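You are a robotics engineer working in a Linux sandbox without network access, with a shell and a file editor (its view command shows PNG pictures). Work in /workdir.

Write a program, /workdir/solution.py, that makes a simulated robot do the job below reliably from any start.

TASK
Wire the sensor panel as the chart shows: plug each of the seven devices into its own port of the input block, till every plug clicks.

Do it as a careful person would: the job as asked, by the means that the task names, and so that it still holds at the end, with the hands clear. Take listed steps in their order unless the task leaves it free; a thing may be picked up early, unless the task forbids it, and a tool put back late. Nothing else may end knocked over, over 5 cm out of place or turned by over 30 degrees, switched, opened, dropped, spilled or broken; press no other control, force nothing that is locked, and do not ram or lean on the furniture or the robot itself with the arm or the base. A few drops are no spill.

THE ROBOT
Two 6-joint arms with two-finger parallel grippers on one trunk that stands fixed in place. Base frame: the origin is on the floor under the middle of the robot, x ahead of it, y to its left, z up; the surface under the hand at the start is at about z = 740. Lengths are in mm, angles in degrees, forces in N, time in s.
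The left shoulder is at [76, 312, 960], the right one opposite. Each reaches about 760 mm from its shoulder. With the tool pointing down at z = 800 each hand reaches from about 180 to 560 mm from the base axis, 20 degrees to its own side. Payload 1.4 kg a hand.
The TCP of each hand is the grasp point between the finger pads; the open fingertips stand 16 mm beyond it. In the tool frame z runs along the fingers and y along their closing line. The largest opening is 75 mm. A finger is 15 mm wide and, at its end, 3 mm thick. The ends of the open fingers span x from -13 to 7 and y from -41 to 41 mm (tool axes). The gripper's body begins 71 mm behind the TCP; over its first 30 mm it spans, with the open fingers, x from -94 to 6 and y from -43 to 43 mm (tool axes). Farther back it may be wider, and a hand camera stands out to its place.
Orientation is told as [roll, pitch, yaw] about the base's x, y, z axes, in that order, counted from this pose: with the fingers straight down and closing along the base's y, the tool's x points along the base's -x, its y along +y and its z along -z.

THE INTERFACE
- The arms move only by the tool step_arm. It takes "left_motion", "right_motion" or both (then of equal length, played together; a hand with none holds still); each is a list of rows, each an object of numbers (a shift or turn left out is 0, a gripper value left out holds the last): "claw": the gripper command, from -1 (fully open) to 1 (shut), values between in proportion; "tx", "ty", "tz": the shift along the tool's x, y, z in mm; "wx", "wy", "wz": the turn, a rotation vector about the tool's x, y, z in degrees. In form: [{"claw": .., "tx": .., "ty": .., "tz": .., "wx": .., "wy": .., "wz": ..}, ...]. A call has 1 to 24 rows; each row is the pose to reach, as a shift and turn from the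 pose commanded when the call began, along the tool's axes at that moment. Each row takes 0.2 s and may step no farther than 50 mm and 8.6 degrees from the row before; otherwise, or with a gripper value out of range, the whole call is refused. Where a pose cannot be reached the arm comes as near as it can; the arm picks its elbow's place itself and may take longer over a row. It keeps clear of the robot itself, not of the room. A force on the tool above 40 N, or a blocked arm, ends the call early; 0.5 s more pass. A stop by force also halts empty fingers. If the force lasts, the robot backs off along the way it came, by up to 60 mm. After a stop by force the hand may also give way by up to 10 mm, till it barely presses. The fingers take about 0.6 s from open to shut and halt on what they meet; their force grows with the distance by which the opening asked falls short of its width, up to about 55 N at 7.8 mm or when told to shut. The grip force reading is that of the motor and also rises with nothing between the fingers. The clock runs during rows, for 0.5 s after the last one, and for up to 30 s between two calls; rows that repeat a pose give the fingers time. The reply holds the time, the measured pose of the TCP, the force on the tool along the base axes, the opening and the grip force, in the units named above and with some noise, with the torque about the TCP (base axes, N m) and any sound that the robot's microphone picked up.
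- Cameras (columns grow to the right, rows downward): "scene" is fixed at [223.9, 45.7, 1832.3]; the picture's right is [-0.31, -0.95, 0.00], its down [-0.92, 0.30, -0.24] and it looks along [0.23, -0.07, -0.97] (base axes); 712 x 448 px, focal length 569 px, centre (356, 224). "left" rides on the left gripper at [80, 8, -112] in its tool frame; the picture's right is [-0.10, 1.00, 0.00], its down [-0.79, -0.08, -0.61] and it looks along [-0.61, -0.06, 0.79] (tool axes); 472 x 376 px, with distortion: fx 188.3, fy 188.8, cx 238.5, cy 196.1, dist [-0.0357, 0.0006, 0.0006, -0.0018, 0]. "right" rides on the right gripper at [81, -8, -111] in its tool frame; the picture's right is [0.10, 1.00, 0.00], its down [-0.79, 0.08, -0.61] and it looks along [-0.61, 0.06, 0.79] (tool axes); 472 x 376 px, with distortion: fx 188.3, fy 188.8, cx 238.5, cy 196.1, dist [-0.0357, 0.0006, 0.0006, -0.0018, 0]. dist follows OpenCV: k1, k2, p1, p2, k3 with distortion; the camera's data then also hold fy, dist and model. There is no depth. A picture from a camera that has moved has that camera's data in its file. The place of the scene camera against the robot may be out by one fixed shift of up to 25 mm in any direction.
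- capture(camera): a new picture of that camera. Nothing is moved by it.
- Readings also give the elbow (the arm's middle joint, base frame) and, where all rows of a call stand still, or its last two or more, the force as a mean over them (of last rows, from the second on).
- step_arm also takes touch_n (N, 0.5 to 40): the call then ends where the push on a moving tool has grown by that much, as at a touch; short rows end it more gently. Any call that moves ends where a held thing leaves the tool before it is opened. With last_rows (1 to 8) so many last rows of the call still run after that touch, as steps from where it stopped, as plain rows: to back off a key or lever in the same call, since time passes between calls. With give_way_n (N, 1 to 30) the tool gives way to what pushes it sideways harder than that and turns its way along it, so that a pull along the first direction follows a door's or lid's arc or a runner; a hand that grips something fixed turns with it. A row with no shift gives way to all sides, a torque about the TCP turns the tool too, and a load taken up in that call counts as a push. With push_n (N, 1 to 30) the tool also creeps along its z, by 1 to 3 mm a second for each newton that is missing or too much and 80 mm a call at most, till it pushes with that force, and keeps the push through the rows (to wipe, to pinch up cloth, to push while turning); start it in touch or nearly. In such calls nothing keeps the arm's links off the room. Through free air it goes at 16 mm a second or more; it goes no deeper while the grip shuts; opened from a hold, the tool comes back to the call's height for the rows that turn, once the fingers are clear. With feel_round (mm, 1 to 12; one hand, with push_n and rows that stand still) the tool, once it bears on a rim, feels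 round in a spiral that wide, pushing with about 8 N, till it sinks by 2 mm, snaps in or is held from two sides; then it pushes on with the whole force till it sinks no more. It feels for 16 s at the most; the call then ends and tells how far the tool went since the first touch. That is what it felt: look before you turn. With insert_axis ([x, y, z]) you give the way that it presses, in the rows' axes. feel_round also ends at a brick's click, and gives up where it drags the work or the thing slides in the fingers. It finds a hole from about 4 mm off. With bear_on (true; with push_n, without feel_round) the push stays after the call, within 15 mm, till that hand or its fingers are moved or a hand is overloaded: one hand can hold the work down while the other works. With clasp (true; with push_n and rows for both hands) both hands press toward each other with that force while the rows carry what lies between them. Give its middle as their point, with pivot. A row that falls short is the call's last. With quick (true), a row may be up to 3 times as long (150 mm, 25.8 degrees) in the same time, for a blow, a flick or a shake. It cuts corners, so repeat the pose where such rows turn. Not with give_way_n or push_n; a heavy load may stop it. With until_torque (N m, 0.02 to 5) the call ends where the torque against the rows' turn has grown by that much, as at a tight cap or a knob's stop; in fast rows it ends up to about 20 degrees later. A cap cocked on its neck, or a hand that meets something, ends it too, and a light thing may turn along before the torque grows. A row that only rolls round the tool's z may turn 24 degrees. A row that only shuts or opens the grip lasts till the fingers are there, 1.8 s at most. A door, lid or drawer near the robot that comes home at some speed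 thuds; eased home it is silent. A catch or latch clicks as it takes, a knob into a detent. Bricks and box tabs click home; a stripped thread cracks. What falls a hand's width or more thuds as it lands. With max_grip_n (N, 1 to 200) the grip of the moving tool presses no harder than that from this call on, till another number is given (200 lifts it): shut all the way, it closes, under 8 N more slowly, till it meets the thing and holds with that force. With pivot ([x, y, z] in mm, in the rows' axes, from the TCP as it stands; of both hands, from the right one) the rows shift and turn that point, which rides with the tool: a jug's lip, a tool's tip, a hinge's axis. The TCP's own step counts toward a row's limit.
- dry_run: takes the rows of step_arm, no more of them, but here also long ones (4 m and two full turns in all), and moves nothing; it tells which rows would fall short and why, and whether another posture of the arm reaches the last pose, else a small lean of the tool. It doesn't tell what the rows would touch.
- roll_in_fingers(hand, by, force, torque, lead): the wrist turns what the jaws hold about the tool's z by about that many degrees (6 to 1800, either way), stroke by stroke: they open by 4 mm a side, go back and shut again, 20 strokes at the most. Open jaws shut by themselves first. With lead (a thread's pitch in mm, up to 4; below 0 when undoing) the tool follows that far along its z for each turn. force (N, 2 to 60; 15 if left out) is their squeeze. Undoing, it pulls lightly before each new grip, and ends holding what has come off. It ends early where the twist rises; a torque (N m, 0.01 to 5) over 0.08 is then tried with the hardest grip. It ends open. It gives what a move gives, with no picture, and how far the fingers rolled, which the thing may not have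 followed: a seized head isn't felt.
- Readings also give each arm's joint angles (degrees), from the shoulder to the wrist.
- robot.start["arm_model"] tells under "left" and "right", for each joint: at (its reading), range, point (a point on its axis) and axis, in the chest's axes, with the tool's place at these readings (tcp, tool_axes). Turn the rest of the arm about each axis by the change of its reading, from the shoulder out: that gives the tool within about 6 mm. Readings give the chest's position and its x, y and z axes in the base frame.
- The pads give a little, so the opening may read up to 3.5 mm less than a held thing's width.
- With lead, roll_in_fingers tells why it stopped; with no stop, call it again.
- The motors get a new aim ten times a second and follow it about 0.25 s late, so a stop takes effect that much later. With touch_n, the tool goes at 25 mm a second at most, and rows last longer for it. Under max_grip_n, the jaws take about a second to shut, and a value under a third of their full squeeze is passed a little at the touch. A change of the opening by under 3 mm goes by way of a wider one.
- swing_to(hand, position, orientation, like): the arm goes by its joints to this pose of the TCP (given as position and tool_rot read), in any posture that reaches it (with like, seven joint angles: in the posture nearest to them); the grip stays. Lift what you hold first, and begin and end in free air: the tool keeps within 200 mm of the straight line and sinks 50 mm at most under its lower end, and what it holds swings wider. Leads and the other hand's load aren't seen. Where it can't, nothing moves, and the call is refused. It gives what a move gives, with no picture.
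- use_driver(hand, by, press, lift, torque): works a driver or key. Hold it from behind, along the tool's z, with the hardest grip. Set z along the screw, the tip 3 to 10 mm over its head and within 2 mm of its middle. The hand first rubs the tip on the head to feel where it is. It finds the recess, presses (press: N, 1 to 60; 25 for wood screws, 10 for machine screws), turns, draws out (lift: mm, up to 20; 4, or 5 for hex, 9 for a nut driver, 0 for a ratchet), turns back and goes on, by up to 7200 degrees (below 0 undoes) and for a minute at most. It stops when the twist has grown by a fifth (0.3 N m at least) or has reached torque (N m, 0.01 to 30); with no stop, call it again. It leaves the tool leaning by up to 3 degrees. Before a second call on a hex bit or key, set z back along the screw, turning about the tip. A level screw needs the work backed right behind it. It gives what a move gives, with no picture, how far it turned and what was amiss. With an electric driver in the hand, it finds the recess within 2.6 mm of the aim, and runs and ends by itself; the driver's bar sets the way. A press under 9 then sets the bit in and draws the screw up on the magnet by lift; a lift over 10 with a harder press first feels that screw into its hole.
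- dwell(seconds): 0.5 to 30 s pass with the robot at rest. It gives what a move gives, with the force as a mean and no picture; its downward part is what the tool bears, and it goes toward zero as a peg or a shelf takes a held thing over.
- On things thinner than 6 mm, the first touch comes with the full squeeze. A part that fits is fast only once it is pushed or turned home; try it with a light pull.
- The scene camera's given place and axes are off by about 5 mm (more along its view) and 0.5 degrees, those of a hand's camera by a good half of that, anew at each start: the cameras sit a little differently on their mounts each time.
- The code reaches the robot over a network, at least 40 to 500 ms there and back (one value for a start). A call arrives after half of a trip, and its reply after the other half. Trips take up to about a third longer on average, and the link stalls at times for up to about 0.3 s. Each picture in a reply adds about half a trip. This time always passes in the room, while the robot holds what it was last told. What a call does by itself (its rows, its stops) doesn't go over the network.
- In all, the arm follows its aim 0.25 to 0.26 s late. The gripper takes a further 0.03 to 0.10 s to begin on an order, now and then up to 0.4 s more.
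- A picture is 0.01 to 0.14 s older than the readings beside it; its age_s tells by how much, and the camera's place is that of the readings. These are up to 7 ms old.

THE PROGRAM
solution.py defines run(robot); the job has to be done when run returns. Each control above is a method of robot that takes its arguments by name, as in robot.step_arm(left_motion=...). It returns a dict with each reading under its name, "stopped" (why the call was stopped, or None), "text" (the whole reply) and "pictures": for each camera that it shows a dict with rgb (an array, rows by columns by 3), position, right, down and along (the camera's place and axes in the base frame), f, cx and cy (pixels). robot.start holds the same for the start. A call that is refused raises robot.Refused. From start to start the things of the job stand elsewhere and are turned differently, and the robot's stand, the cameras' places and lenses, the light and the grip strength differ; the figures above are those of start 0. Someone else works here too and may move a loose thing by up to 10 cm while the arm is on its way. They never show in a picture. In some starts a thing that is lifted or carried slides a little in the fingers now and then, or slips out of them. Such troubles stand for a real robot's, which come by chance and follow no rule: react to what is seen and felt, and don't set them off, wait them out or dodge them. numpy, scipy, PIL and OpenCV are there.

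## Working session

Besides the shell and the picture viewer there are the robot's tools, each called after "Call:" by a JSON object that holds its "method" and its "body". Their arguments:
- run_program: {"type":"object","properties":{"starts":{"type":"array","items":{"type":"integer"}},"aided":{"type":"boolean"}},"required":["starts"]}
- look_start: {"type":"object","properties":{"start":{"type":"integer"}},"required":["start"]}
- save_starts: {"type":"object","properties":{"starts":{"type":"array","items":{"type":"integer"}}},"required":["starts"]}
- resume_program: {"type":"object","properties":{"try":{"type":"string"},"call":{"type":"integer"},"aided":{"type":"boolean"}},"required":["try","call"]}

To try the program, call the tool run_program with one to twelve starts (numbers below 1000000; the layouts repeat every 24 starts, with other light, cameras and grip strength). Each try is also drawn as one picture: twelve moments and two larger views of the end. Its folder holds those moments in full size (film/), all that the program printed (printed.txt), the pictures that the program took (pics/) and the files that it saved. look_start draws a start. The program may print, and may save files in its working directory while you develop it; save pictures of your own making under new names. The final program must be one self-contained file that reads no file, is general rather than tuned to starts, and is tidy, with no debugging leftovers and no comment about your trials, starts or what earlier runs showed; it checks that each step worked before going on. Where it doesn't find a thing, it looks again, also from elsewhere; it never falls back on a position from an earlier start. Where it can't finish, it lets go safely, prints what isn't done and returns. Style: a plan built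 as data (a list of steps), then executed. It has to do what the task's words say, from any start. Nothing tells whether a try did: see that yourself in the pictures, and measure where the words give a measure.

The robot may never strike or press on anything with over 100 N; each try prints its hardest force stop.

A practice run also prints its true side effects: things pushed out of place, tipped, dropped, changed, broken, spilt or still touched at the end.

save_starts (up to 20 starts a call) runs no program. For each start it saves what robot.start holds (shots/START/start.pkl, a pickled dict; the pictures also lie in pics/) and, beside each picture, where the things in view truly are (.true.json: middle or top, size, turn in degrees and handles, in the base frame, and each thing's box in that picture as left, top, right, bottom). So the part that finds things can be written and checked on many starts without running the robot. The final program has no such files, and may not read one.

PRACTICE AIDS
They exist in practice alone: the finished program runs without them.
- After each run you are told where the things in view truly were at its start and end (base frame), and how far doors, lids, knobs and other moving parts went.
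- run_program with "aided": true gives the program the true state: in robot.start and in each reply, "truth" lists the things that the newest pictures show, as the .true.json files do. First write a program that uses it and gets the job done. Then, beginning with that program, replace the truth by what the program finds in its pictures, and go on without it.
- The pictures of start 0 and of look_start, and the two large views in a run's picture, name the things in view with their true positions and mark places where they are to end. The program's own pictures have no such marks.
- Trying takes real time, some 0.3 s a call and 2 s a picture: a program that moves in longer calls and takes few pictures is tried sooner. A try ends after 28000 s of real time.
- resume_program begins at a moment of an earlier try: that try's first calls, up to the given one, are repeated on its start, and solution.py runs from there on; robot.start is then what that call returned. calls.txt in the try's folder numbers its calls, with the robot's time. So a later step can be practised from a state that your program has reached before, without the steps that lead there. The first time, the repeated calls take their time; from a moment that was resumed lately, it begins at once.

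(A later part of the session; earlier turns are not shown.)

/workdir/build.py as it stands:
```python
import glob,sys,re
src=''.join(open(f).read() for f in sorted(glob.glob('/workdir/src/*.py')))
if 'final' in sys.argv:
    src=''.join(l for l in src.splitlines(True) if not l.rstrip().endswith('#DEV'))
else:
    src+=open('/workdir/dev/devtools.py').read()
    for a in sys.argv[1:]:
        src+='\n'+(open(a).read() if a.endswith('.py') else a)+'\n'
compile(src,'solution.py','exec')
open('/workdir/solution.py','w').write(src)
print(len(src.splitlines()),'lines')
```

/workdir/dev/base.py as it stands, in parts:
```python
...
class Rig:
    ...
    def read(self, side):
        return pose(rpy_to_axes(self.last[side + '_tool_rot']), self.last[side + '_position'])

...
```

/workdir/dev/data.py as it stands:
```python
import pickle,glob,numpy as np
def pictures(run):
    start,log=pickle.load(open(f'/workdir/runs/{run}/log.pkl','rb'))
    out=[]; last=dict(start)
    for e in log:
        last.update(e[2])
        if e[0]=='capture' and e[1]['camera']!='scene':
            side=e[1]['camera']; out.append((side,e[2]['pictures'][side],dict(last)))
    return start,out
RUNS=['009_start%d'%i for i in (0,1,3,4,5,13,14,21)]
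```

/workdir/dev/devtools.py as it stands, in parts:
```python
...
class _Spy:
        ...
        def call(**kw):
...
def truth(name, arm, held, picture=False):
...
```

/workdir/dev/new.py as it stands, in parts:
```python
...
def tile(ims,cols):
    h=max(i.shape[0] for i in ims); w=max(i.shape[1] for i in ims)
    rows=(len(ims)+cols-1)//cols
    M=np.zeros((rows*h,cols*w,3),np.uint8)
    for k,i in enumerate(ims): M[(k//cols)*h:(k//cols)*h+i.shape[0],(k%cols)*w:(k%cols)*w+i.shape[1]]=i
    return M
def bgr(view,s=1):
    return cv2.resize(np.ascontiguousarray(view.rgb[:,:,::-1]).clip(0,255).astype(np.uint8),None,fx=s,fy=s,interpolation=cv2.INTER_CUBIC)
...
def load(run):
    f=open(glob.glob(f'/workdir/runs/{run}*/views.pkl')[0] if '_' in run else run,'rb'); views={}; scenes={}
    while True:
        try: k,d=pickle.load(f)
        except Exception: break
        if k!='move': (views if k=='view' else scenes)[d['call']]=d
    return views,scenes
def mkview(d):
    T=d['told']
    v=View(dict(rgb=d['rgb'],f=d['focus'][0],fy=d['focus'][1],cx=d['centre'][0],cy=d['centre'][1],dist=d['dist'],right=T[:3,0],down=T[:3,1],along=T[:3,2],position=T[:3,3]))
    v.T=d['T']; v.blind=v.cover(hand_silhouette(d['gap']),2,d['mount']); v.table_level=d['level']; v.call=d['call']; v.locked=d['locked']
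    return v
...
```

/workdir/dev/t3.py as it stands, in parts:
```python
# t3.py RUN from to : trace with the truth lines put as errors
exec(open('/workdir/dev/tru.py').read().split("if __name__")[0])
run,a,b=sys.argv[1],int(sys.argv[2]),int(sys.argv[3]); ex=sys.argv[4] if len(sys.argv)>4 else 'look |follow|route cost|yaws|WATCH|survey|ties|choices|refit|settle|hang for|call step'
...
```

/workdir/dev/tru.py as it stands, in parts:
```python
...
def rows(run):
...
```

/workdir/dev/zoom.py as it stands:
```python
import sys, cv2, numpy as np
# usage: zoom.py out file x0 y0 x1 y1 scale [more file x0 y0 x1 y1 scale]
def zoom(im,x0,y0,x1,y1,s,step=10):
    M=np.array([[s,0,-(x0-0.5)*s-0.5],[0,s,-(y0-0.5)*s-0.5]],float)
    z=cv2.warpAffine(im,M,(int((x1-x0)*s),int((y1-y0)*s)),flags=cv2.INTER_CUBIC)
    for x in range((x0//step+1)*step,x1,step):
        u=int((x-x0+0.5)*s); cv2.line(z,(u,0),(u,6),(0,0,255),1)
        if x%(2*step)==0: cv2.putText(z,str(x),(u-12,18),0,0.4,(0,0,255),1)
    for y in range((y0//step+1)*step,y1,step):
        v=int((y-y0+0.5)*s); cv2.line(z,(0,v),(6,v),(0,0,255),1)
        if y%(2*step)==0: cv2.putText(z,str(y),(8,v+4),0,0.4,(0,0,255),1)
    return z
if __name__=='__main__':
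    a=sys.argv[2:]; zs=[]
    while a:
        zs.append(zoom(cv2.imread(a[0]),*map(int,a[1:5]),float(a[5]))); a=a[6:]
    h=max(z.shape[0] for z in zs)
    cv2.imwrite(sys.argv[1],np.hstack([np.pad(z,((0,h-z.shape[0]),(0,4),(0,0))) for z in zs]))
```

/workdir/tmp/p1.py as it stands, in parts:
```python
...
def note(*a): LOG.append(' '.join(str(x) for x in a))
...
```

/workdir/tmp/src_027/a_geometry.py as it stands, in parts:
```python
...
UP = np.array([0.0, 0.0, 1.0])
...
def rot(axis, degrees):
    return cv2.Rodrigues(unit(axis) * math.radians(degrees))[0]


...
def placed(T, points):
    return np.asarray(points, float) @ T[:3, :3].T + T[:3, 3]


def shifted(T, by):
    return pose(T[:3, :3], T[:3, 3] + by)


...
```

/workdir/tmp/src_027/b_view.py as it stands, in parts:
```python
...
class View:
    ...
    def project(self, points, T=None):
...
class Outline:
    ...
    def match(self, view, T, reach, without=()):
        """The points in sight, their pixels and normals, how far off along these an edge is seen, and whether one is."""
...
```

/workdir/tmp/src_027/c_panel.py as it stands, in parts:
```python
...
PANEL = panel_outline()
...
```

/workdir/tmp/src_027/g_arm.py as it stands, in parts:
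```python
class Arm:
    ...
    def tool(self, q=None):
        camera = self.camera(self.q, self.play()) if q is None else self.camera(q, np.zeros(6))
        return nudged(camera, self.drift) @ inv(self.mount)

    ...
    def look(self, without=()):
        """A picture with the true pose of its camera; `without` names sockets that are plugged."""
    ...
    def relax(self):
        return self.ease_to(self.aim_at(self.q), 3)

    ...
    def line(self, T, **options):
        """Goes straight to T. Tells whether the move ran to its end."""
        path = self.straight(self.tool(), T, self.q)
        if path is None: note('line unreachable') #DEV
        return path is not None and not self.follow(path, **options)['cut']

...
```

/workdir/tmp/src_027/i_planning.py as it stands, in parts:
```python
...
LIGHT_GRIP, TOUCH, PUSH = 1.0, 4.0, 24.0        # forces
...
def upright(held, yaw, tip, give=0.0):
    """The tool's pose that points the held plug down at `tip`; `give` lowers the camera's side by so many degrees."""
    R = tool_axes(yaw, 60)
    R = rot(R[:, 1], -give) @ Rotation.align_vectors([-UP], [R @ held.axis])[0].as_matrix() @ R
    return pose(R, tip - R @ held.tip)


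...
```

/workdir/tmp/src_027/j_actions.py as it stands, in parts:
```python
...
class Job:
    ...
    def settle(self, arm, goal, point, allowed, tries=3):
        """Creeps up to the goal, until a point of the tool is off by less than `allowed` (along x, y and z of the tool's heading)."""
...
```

```bash
cd /workdir && cat dev/tru.py; cat dev/show.py; grep -n "look " runs/027_start11/trace.txt | sed -n 1,60p | cut -c1-120
```

```text
exec(open('/workdir/dev/new.py').read())
import re
def rows(run):
    views,scenes=load(run); o=inv(next(iter(scenes.values()))['arm']['base'])[:3,3]
    O=np.array([round((o[0]-25)/50)*50+25.3, round((o[1]+15)/50)*50-15,740]); step=''
    for l in open(f'/workdir/runs/{run}/trace.txt'):
        if '=== STEP plug_in' in l: step=re.findall(r"'([^']*)'",l)[0]
        if 'TRUTH' in l:
            c=int(l.split()[0][1:]); name,side,mine,axis,ty,centre,tilt,yaw,ft=eval(l[l.index('TRUTH')+6:])
            mine,axis,ty=map(np.array,(mine,axis,ty)); e=np.array(centre)-O-mine; deep=np.cross(ty,axis)*-1
            yield dict(c=c,step=step,name=name,e=np.array([e@deep,e@ty,e@axis]),tilt=tilt,mytilt=math.degrees(math.acos(axis[2])),centre=np.array(centre)-O,mine=mine,axis=axis,ty=ty,deep=deep,yaw=yaw)
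if __name__=='__main__':
  for run in sys.argv[1].split(','):
    line=''; n=0
    for r in rows(run):
        if r['name']=='lying':
            if n>1: print(line)
            line=f"{run[-2:]} {r['step']} #{r['c']}"; n=0
        if r['name']=='before' : n+=2
        if n<=2 and r['name'] in ('lying','hold','before','lowered'):
            line+=f" {r['name'][:2]}[{r['e'][0]:.0f},{r['e'][1]:.0f},{r['e'][2]:.0f}|{r['tilt']-r['mytilt']:.0f}]".replace('-0','0')
    if n>1: print(line)
# show.py run scale cols call...   (call may be sN for the survey ending at N)
exec(open('/workdir/dev/new.py').read())
run,s,cols=sys.argv[1],float(sys.argv[2]),int(sys.argv[3])
views,scenes=load(run); ims=[]
for a in sys.argv[4:]:
    sc=scenes[int(a[1:])] if a[0]=='s' else None
    for c in (sc['views'] if sc else [int(a)]):
        v=mkview(views[c]); im=bgr(v,s)
        if im.mean()<70: im=np.clip(im*(70/im.mean()),0,255).astype(np.uint8)
        if sc:
            for i,p in enumerate(sc['plugs']):
                draw_plug(im,v,Plug(*p),s); cv2.putText(im,str(i),tuple((v.project(p[1]+8*p[2])*s).astype(int).tolist()),0,0.45,(255,255,255),1)
            for P in sc['cables']: draw_path(im,v,P,s)
            for P in sc['arches'].values(): draw_path(im,v,P[::2],s,(255,255,0))
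        im=im[:int(300*s)]
        cv2.putText(im,str(c),(4,16),0,0.55,(0,255,255),2); ims.append(im)
cv2.imwrite('/workdir/tmp/a.png',tile(ims,cols))
10:#7 t8 c6 look left share 0.68 surprise [-19.3  -6.8  -4.9   1.2  -3.5   0.2]
12:#9 t14 c8 look left share 0.69 surprise [-3.   4.  -1.2 -1.   0.4 -1.1]
14:#11 t20 c8 look left share 0.71 surprise [-1.4 -0.3  1.8  0.   0.5  0.5]
16:#13 t22 c10 look left share 0.61 surprise [-1.4  3.   0.1 -0.5  0.2 -0. ]
23:#17 t29 c11 look right share 0.70 surprise [ 4.   5.3  0.9 -0.9  0.8 -0.3]
25:#19 t33 c11 look right share 0.73 surprise [-4.6 -1.4 -2.9  0.3 -1.2  0.5]
27:#21 t37 c11 look right share 0.74 surprise [ 1.4 -5.4  1.3 -0.6  1.4 -0.4]
29:#23 t40 c14 look right share 0.65 surprise [ 4.6 -3.5  2.1  0.3 -0.4  0. ]
35:#26 t48 c15 look left share 0.63 surprise [-1.   1.8  2.4 -0.4 -0.3  0.1]
37:#28 t52 c16 look left share 0.65 surprise [ 0.9 -1.9  0.3  0.2 -0.2 -0.1]
39:#30 t55 c16 look left share 0.73 surprise [-0.12 -0.17  0.53 -0.23 -0.09 -0.17]
42:#33 t65 c18 look left share 0.66 surprise [ 0.85  0.1   0.13 -0.25  0.15 -0.08]
48:#36 t87 c34 look left share 0.60 surprise [ 0.79  0.18 -0.16  0.05 -0.18 -0.02]
51:#38 t89 c34 look left share 0.00 surprise [0. 0. 0. 0. 0. 0.]
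56:#41 t92 c34 look left share 0.00 surprise [0. 0. 0. 0. 0. 0.]
61:#44 t95 c34 look left share 0.44 surprise [ 0.49 -0.38  0.17 -0.08 -0.1  -0.  ]
73:#52 t112 c39 look left share 0.48 surprise [ 0.4  1.8  2.   0.  -0.7  0. ]
77:#54 t114 c39 look left share 0.50 surprise [ 0.3  1.1 -0.7 -0.2  0.1  0.1]
84:#58 t118 c40 look left share 0.40 surprise [ 0.51  0.07  0.27  0.05 -0.04  0.06]
89:#62 t122 c40 look left share 0.50 surprise [ 0.14 -0.89  0.09 -0.07 -0.02 -0.07]
98:#67 t126 c40 look left share 0.44 surprise [ 0.5  -0.67  0.54 -0.1  -0.05 -0.04]
103:#71 t130 c40 look left share 0.50 surprise [-0.63 -0.38 -0.51 -0.03 -0.   -0.05]
110:#75 t134 c41 look left share 0.45 surprise [ 0.48 -0.55  0.36  0.04 -0.05 -0.  ]
115:#79 t137 c41 look left share 0.55 surprise [ 0.06 -0.03 -0.4  -0.05  0.04 -0.02]
128:#86 t144 c41 look left share 0.48 surprise [-0.2 -1.2  0.4 -0.   0.  -0.1]
133:#90 t148 c41 look left share 0.39 surprise [-0.2  1.3 -0.   0.   0.   0.1]
146:#97 t154 c42 look left share 0.38 surprise [-0.24  0.65  0.11 -0.06 -0.02  0.01]
157:#110 t184 c44 look left share 0.66 surprise [ 0.04  0.25  0.28 -0.12  0.05  0.03]
160:#113 t194 c46 look left share 0.74 surprise [-0.18 -0.34 -0.05 -0.09  0.04 -0.02]
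162:#115 t196 c46 look left share 0.66 surprise [-0.18 -0.27 -0.3   0.05  0.14  0.05]
164:#117 t201 c47 look left share 0.62 surprise [-0.09  0.38  0.72 -0.05 -0.15  0.01]
169:#119 t214 c57 look left share 0.65 surprise [ 0.41 -0.35 -0.27  0.08  0.05  0.04]
172:#121 t216 c58 look left share 0.63 surprise [ 0.81 -0.41 -0.01  0.05 -0.01  0.02]
177:#124 t218 c58 look left share 0.59 surprise [ 0.72 -0.35 -0.07  0.05  0.02 -0.06]
182:#127 t221 c58 look left share 0.63 surprise [ 0.15 -0.2  -0.07 -0.04 -0.01  0.05]
194:#135 t238 c62 look left share 0.50 surprise [-0.42  0.99  0.46 -0.01 -0.19  0.01]
198:#137 t239 c63 look left share 0.46 surprise [-0.06  0.66 -0.03 -0.12  0.01  0.04]
211:#144 t246 c63 look left share 0.37 surprise [ 0.75  0.3   0.27  0.08 -0.09  0.08]
217:#147 t251 c63 look left share 0.43 surprise [ 0.7   0.7   0.99 -0.11 -0.16  0.06]
221:#149 t253 c64 look left share 0.48 surprise [ 0.82  0.2   0.9  -0.07 -0.23  0.06]
232:#159 t268 c64 look left share 0.64 surprise [-0.27  0.09  0.55  0.04 -0.05 -0.16]
234:#161 t272 c65 look left share 0.64 surprise [-0.07 -0.3  -0.1   0.01  0.04 -0.  ]
236:#163 t275 c65 look left share 0.72 surprise [-0.19 -0.28 -0.   -0.09  0.02 -0.1 ]
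239:#166 t285 c67 look left share 0.65 surprise [ 0.05  0.26  0.16 -0.09  0.06 -0.09]
241:#168 t288 c67 look left share 0.63 surprise [-0.49 -0.39  0.29  0.12 -0.09 -0.21]
247:#170 t304 c79 look left share 0.66 surprise [ 0.16  0.57  0.1   0.04  0.04 -0.1 ]
250:#172 t306 c80 look left share 0.55 surprise [ 0.87  0.61  0.28  0.04 -0.05  0.16]
258:#177 t311 c80 look left share 0.55 surprise [ 0.85  0.53  0.36 -0.   -0.01  0.21]
263:#180 t314 c80 look left share 0.57 surprise [ 0.8   0.89  0.13  0.02 -0.06  0.1 ]
269:#183 t325 c84 look left share 0.54 surprise [ 0.71 -0.23  0.84  0.08 -0.35 -0.13]
273:#185 t326 c84 look left share 0.41 surprise [ 0.44  0.26  0.34  0.12 -0.22 -0.06]
286:#192 t333 c85 look left share 0.49 surprise [ 0.7  0.6  1.3  0.  -0.1  0.1]
291:#196 t337 c85 look left share 0.49 surprise [ 0.06  0.58  0.14  0.17 -0.17 -0.02]
302:#202 t342 c86 look left share 0.46 surprise [-0.1  -0.33  0.55 -0.03 -0.23 -0.08]
307:#206 t346 c86 look left share 0.45 surprise [ 0.24 -0.74  0.84  0.01 -0.24 -0.17]
314:#210 t350 c86 look left share 0.53 surprise [-0.18 -0.58  0.73  0.03 -0.27 -0.21]
319:#214 t354 c87 look left share 0.46 surprise [-0.3  -0.82  0.15  0.03 -0.15 -0.15]
328:#219 t359 c87 look left share 0.48 surprise [ 0.16 -0.33  0.3   0.12 -0.18 -0.12]
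334:#222 t363 c87 look left share 0.48 surprise [-0.2 -0.9  1.   0.1 -0.2 -0.1]
338:#224 t365 c87 look left share 0.48 surprise [ 0.32 -0.    0.45  0.04 -0.17  0.06]
```

```bash
cd /workdir && cat dev/new.py && cat > dev/held.py <<'EOF'
# held.py RUN scale cols call... : pictures with panel edge matches, my held plug (red) and the true one (cyan)
exec(open('/workdir/dev/tru.py').read().split("if __name__")[0])
run,s,cols=sys.argv[1],float(sys.argv[2]),int(sys.argv[3])
views,scenes=load(run); R=list(rows(run)); ims=[]
for c in map(int,sys.argv[4:]):
    v=mkview(views[c]); im=bgr(v,s)
    if im.mean()<70: im=np.clip(im*(70/im.mean()),0,255).astype(np.uint8)
    index,uv,normal,offset,found=PANEL.match(v,v.T,2)
    for p,n,o,f in zip(uv,normal,offset,found):
        cv2.circle(im,tuple(((p+0.5)*s).astype(int).tolist()),1,(0,255,0) if f and abs(o)<0.8 else (0,0,255),-1)
    r=min(R,key=lambda r:abs(r['c']-c))
    for centre,col in ((r['mine'],(0,0,255)),(r['centre'],(255,255,0))):
        tip=centre+26.5*r['axis']
        for back,rad in ((0,5),(11,9),(22,9),(40,7.6)):
            P=np.array([tip-back*r['axis']+rad*(math.cos(a)*r['ty']+math.sin(a)*r['deep']) for a in np.linspace(0,6.3,30)])
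            cv2.polylines(im,[((v.project(P)+0.5)*s).astype(np.int32)],True,col,1)
    cv2.putText(im,f"{c} {r['e'].round(1)}",(4,16),0,0.55,(0,255,255),2); ims.append(im)
cv2.imwrite('/workdir/tmp/a.png',tile(ims,cols))
EOF
python3 dev/held.py 027_start11 2 2 44 52 127 135
```

```text
import glob,os,sys,pickle,time
sys.path.insert(0,'/workdir/dev')
for _f in sorted(glob.glob('/workdir/src/*.py')):
    exec(compile(open(_f).read(),_f,'exec'))
from data import *
from zoom import zoom
np.set_printoptions(precision=2,suppress=True,linewidth=200)
def tile(ims,cols):
    h=max(i.shape[0] for i in ims); w=max(i.shape[1] for i in ims)
    rows=(len(ims)+cols-1)//cols
    M=np.zeros((rows*h,cols*w,3),np.uint8)
    for k,i in enumerate(ims): M[(k//cols)*h:(k//cols)*h+i.shape[0],(k%cols)*w:(k%cols)*w+i.shape[1]]=i
    return M
def bgr(view,s=1):
    return cv2.resize(np.ascontiguousarray(view.rgb[:,:,::-1]).clip(0,255).astype(np.uint8),None,fx=s,fy=s,interpolation=cv2.INTER_CUBIC)
def overlay(view,M,T,s=2,without=()):
    im=bgr(view,s)
    idx,uv,n,off,found=M.match(view,T,2,without)
    for p,o,f in zip(uv,off,found):
        cv2.circle(im,tuple(((p+0.5)*s-0.5).round().astype(int)),1,(0,255,0) if f and abs(o)<0.8 else (0,0,255),-1)
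    return im
def reading_of(rep,side):
    return pose(Rotation.from_euler('xyz',rep[side+'_tool_rot'],degrees=True).as_matrix()@DOWN_POSE,rep[side+'_position'])
def load(run):
    f=open(glob.glob(f'/workdir/runs/{run}*/views.pkl')[0] if '_' in run else run,'rb'); views={}; scenes={}
    while True:
        try: k,d=pickle.load(f)
        except Exception: break
        if k!='move': (views if k=='view' else scenes)[d['call']]=d
    return views,scenes
def mkview(d):
    T=d['told']
    v=View(dict(rgb=d['rgb'],f=d['focus'][0],fy=d['focus'][1],cx=d['centre'][0],cy=d['centre'][1],dist=d['dist'],right=T[:3,0],down=T[:3,1],along=T[:3,2],position=T[:3,3]))
    v.T=d['T']; v.blind=v.cover(hand_silhouette(d['gap']),2,d['mount']); v.table_level=d['level']; v.call=d['call']; v.locked=d['locked']
    return v
def mkarm(sc):
    a=Arm.__new__(Arm); vars(a).update(sc['arm']); a.chain=Chain.__new__(Chain); vars(a.chain).update(sc['chain']); return a
def draw_plug(im,v,p,s,col=(0,0,255)):
    toward=v.T[:3,3]-p.at(30); side=unit(np.cross(p.axis,toward))
    b=np.array([0,10.9,11,21.9,22,40,54]); r=plug_radius(b)
    P=np.vstack([p.at(b)+r[:,None]*side,(p.at(b)-r[:,None]*side)[::-1]])
    cv2.polylines(im,[np.round(((v.project(P)+.5)*s-.5)*8).astype(np.int32)],True,col,1,cv2.LINE_AA,3)
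def draw_path(im,v,P,s,col=(255,0,255)):
    for u in v.project(P): cv2.circle(im,tuple(np.round((u+.5)*s-.5).astype(int).tolist()),1,col,-1)
def note(*a): pass
def keep(*a): pass
```

View /workdir/tmp/a.png

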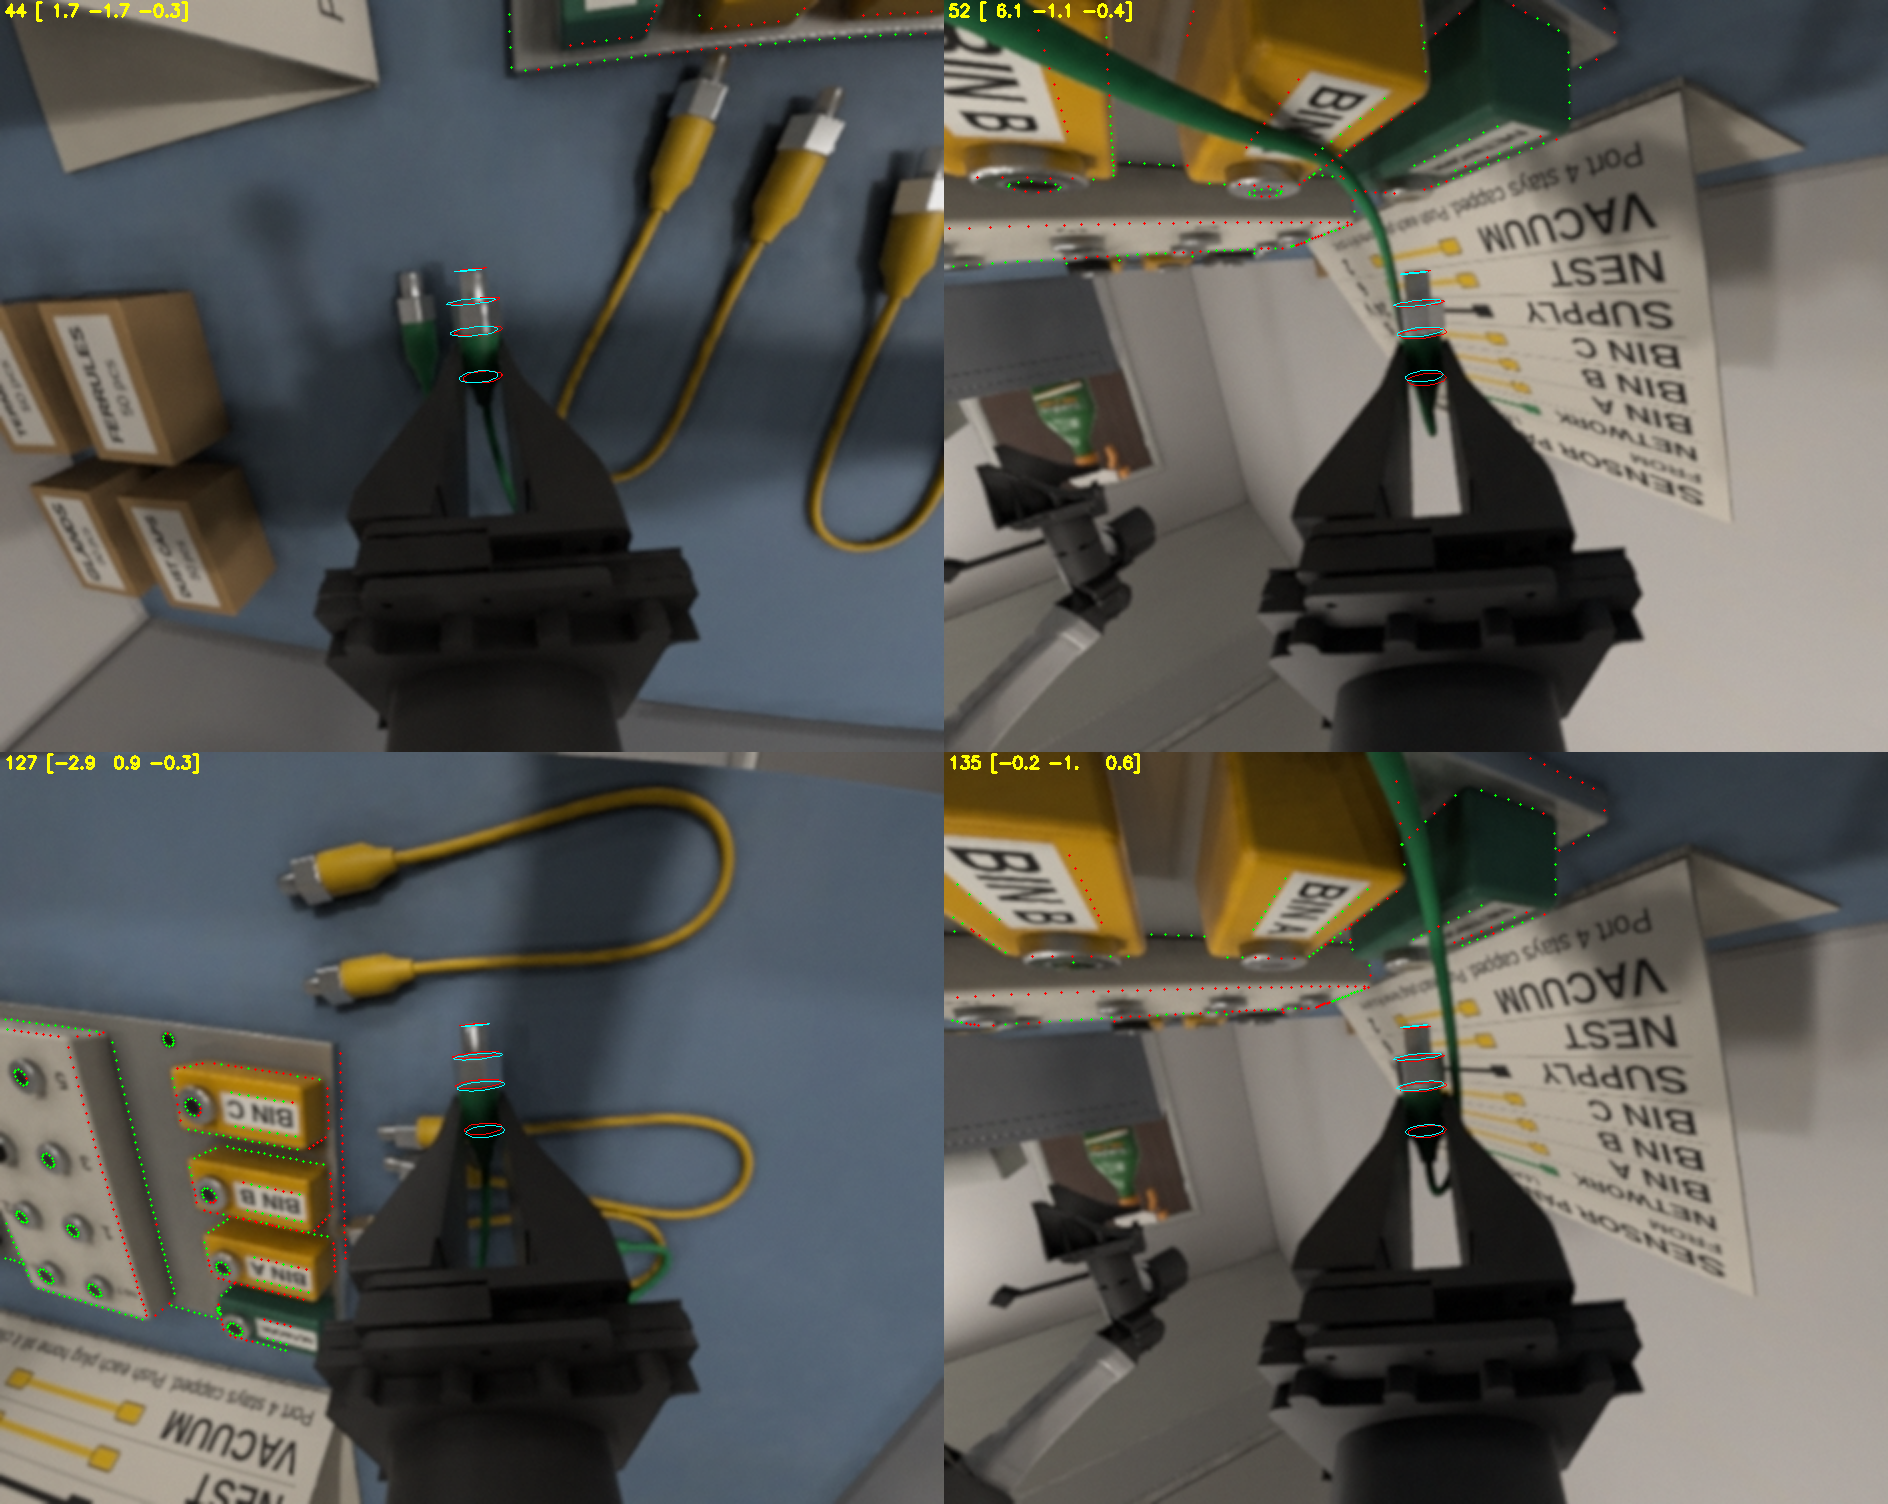

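```bash
cd /workdir && ls runs | tr '\n' ' ' && cat > tmp/j1.py <<'EOF'
exec(open('/workdir/dev/tru.py').read().split("if __name__")[0])
import collections,pickle
out=[]
for d in sorted(glob.glob('/workdir/runs/0[12][0-9]_*')):
    run=d.split('/')[-1]
    if int(run[:3])<19: continue
    try: R=list(rows(run))
    except Exception as e: continue
    for i,r in enumerate(R):
        if r['name']=='before' and i>=3 and R[i-1]['name']=='hold' and R[i-2]['name']=='hold' and R[i-3]['name']=='lying':
            if max(np.abs(x['e']).max() for x in R[i-3:i+1])<15:
                out.append((run,r['step'],R[i-3],R[i-2],R[i-1],r))
pickle.dump(out,open('/workdir/tmp/j1.pkl','wb'))
by=collections.defaultdict(list)
for run,step,ly,h1,h2,b in out: by[step].append((run,b['c'],ly['e'][0],h1['e'][0],h2['e'][0],b['e'][0],b['e'][1],b['e'][2],b['tilt']))
for k,v in by.items():
    A=np.array([x[2:] for x in v]); print(k,len(v),'mean ly,h1,h2,b,bside,bax,tilt',A.mean(0),'sd',A.std(0),'jump',(A[:,3]-A[:,1]).round(1))
EOF
python3 tmp/j1.py
```

```text
003_start23 004_start16 005_start15 005_start16 006_start16 007_start16 008_start16 009_start0 009_start1 009_start13 009_start14 009_start21 009_start3 009_start4 009_start5 010_start16 010_start5 011_start16 012_start16 012_start3 013_start16 014_start16 014_start5 015_start16 016_start16 016_start3 016_start5 017_start15 017_start16 018_start0 018_start1 018_start2 018_start3 019_start1 019_start4 019_start5 019_start6 019_start7 019_start8 020_start6 020_start7 020_start8 021_start1 021_start4 021_start5 021_start7 021_start8 021_start9 022_start4 023_start1 023_start4 023_start5 024_start4 025_start4 026_start7 026_start8 026_start9 027_start1 027_start10 027_start11 027_start5 027_start7 027_start8 NETWORK 21 mean ly,h1,h2,b,bside,bax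,tilt [-0.31  0.6   2.08  2.05 -0.51 -0.39  3.81] sd [0.98 1.82 2.08 2.34 0.91 1.1  4.27] jump [ 1.4  0.3 -0.7  2.6  1.   1.4  1.4  0.5  1.4 -1.1  0.7 -0.5  3.2  3.7  1.2  4.   1.3  2.6  3.3  2.6  0.2]
NET 16 mean ly,h1,h2,b,bside,bax,tilt [-0.69 -1.31 -0.33 -0.13 -0.69 -0.22  3.94] sd [1.1  2.67 2.85 2.92 0.89 1.3  2.79] jump [ 1.5  0.7  1.4  1.4 -0.7  2.9 -1.2  1.6 -0.8  1.9  2.9  1.6  1.8  2.9  0.3  0.7]
SUPPLY 26 mean ly,h1,h2,b,bside,bax,tilt [-1.68 -0.76 -0.11 -1.03  0.18 -0.42  7.88] sd [1.98 2.4  3.44 2.74 0.75 0.99 6.74] jump [-0.3 -0.6  2.  -1.7 -0.2  0.7 -2.1  0.2  0.4 -0.8 -0.6 -0.1 -1.6 -2.1 -2.2  1.  -1.7 -0.9  0.5  0.7 -0.  -0.3  1.5  0.5  0.4  0.2]
24 V 13 mean ly,h1,h2,b,bside,bax,tilt [-1.3  -1.29 -1.09 -1.59  0.41 -0.73  8.92] sd [ 1.21  1.01  1.61  1.58  0.83  2.03 10.75] jump [-0.1 -1.   0.4  0.5  0.8 -3.5 -1.7 -0.9 -1.7  0.9 -0.   1.9  0.4]
BIN B 12 mean ly,h1,h2,b,bside,bax,tilt [-0.01  0.09  0.78  0.77 -0.29 -0.16  2.  ] sd [0.01 0.65 0.62 0.68 1.05 0.56 1.29] jump [ 0.6 -0.3  0.9  1.  -0.5  1.6  1.1 -0.5  0.2  0.3  2.6  1.2]
1 14 mean ly,h1,h2,b,bside,bax,tilt [-0.45 -0.43  0.45  0.45 -0.63 -0.32  2.57] sd [1.02 0.91 1.04 1.26 0.75 0.86 2.26] jump [ 1.5 -0.7  0.4  1.9  2.1  1.9  1.3 -0.  -1.  -0.2  1.2  1.1  1.2  1.6]
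BIN A 14 mean ly,h1,h2,b,bside,bax,tilt [-0.57 -0.64  0.38  0.31 -0.52 -0.32  2.5 ] sd [1.54 1.82 1.91 2.6  0.95 0.72 1.68] jump [ 0.5 -0.3  1.6  2.7  2.4  1.3  0.1 -1.   0.6  0.5  1.7  0.7  2.1  0.3]
3 14 mean ly,h1,h2,b,bside,bax,tilt [-0.33 -0.09  0.32  0.93 -0.55  0.3   6.21] sd [1.68 1.13 1.2  1.01 0.9  1.49 7.62] jump [ 0.8 -0.3 -0.4  1.5  0.8  1.3  0.6  1.3  1.8  0.9  1.3  1.8  0.7  2.1]
BIN C 11 mean ly,h1,h2,b,bside,bax,tilt [-0.25 -0.51  0.28  0.51  0.04  0.39  4.64] sd [1.11 1.4  1.59 1.78 0.55 0.88 4.66] jump [ 0.6 -0.3  0.9  0.4  2.1  1.6  1.3  0.6  1.   1.1  2. ]
5 11 mean ly,h1,h2,b,bside,bax,tilt [-1.41 -0.66 -0.09  0.06 -0.58  0.14  5.55] sd [1.5  2.46 2.38 2.66 0.53 1.1  4.76] jump [ 1.   1.4  0.3 -1.  -0.5  0.8  1.7  1.6 -0.1  1.3  1.5]
VACUUM 1 mean ly,h1,h2,b,bside,bax,tilt [-0.   -0.3  -0.18 -0.46 -0.68  0.9   2.  ] sd [0. 0. 0. 0. 0. 0. 0.] jump [-0.2]
NEST 1 mean ly,h1,h2,b,bside,bax,tilt [-13.03 -13.38 -12.9  -14.46   0.44   4.47  38.  ] sd [0. 0. 0. 0. 0. 0. 0.] jump [-1.1]
```

```bash
cd /workdir && cat > dev/x7.py <<'EOF'
_old_find = Job.find_mouth


def find_mouth(self, arm, held, yaw, give, mouth):
    def tip():
        return rot(UP, -yaw) @ (placed(arm.tool(), held.tip) - mouth)

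    def aim(ahead, aside, height):
        return upright(held, yaw, mouth + rot(UP, yaw) @ [ahead, aside, height], give)

    def show():
        return '(%.1f,%.1f,%.1f)' % tuple(tip())
    for steps, way in ((2.5, 1), (2.5, -1), (14, 1), (14, -1)):
        start = aim(-7 * way, 0, 6)
        arm.line(start, speed=0.3)
        self.look(arm)
        self.settle(arm, start, held.tip, [2.5, 1.0, 2.5], 2)
        truth('before', arm, held) #DEV
        log = [show()]
        arm.line(aim(-7 * way, 0, -2), speed=0.08, free=False)
        log += [show(), '|']
        for ahead in list(np.arange(-7 + steps, 8.1, steps)) + [None]:
            if ahead is None:
                ahead = tip()[0] * way - 5
                log.append('back')
            arm.line(aim(ahead * way, 0, tip()[2] - 0.7), speed=0.015, free=False, pressing=(held.tip, -TOUCH * UP))
            log.append('%.0f' % (ahead * way) + show())
        note('SWEEP', steps, way, ' '.join(log))
        self.look(arm)
        truth('lowered', arm, held) #DEV
        arm.relax()
        arm.line(shifted(arm.tool(), (10 - tip()[2]) * UP), speed=0.3, free=False)
    return _old_find(self, arm, held, yaw, give, mouth)


Job.find_mouth = find_mouth
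EOF
python3 build.py "CALL_LIMIT=270" dev/x7.py
```

```text
1813 lines
```

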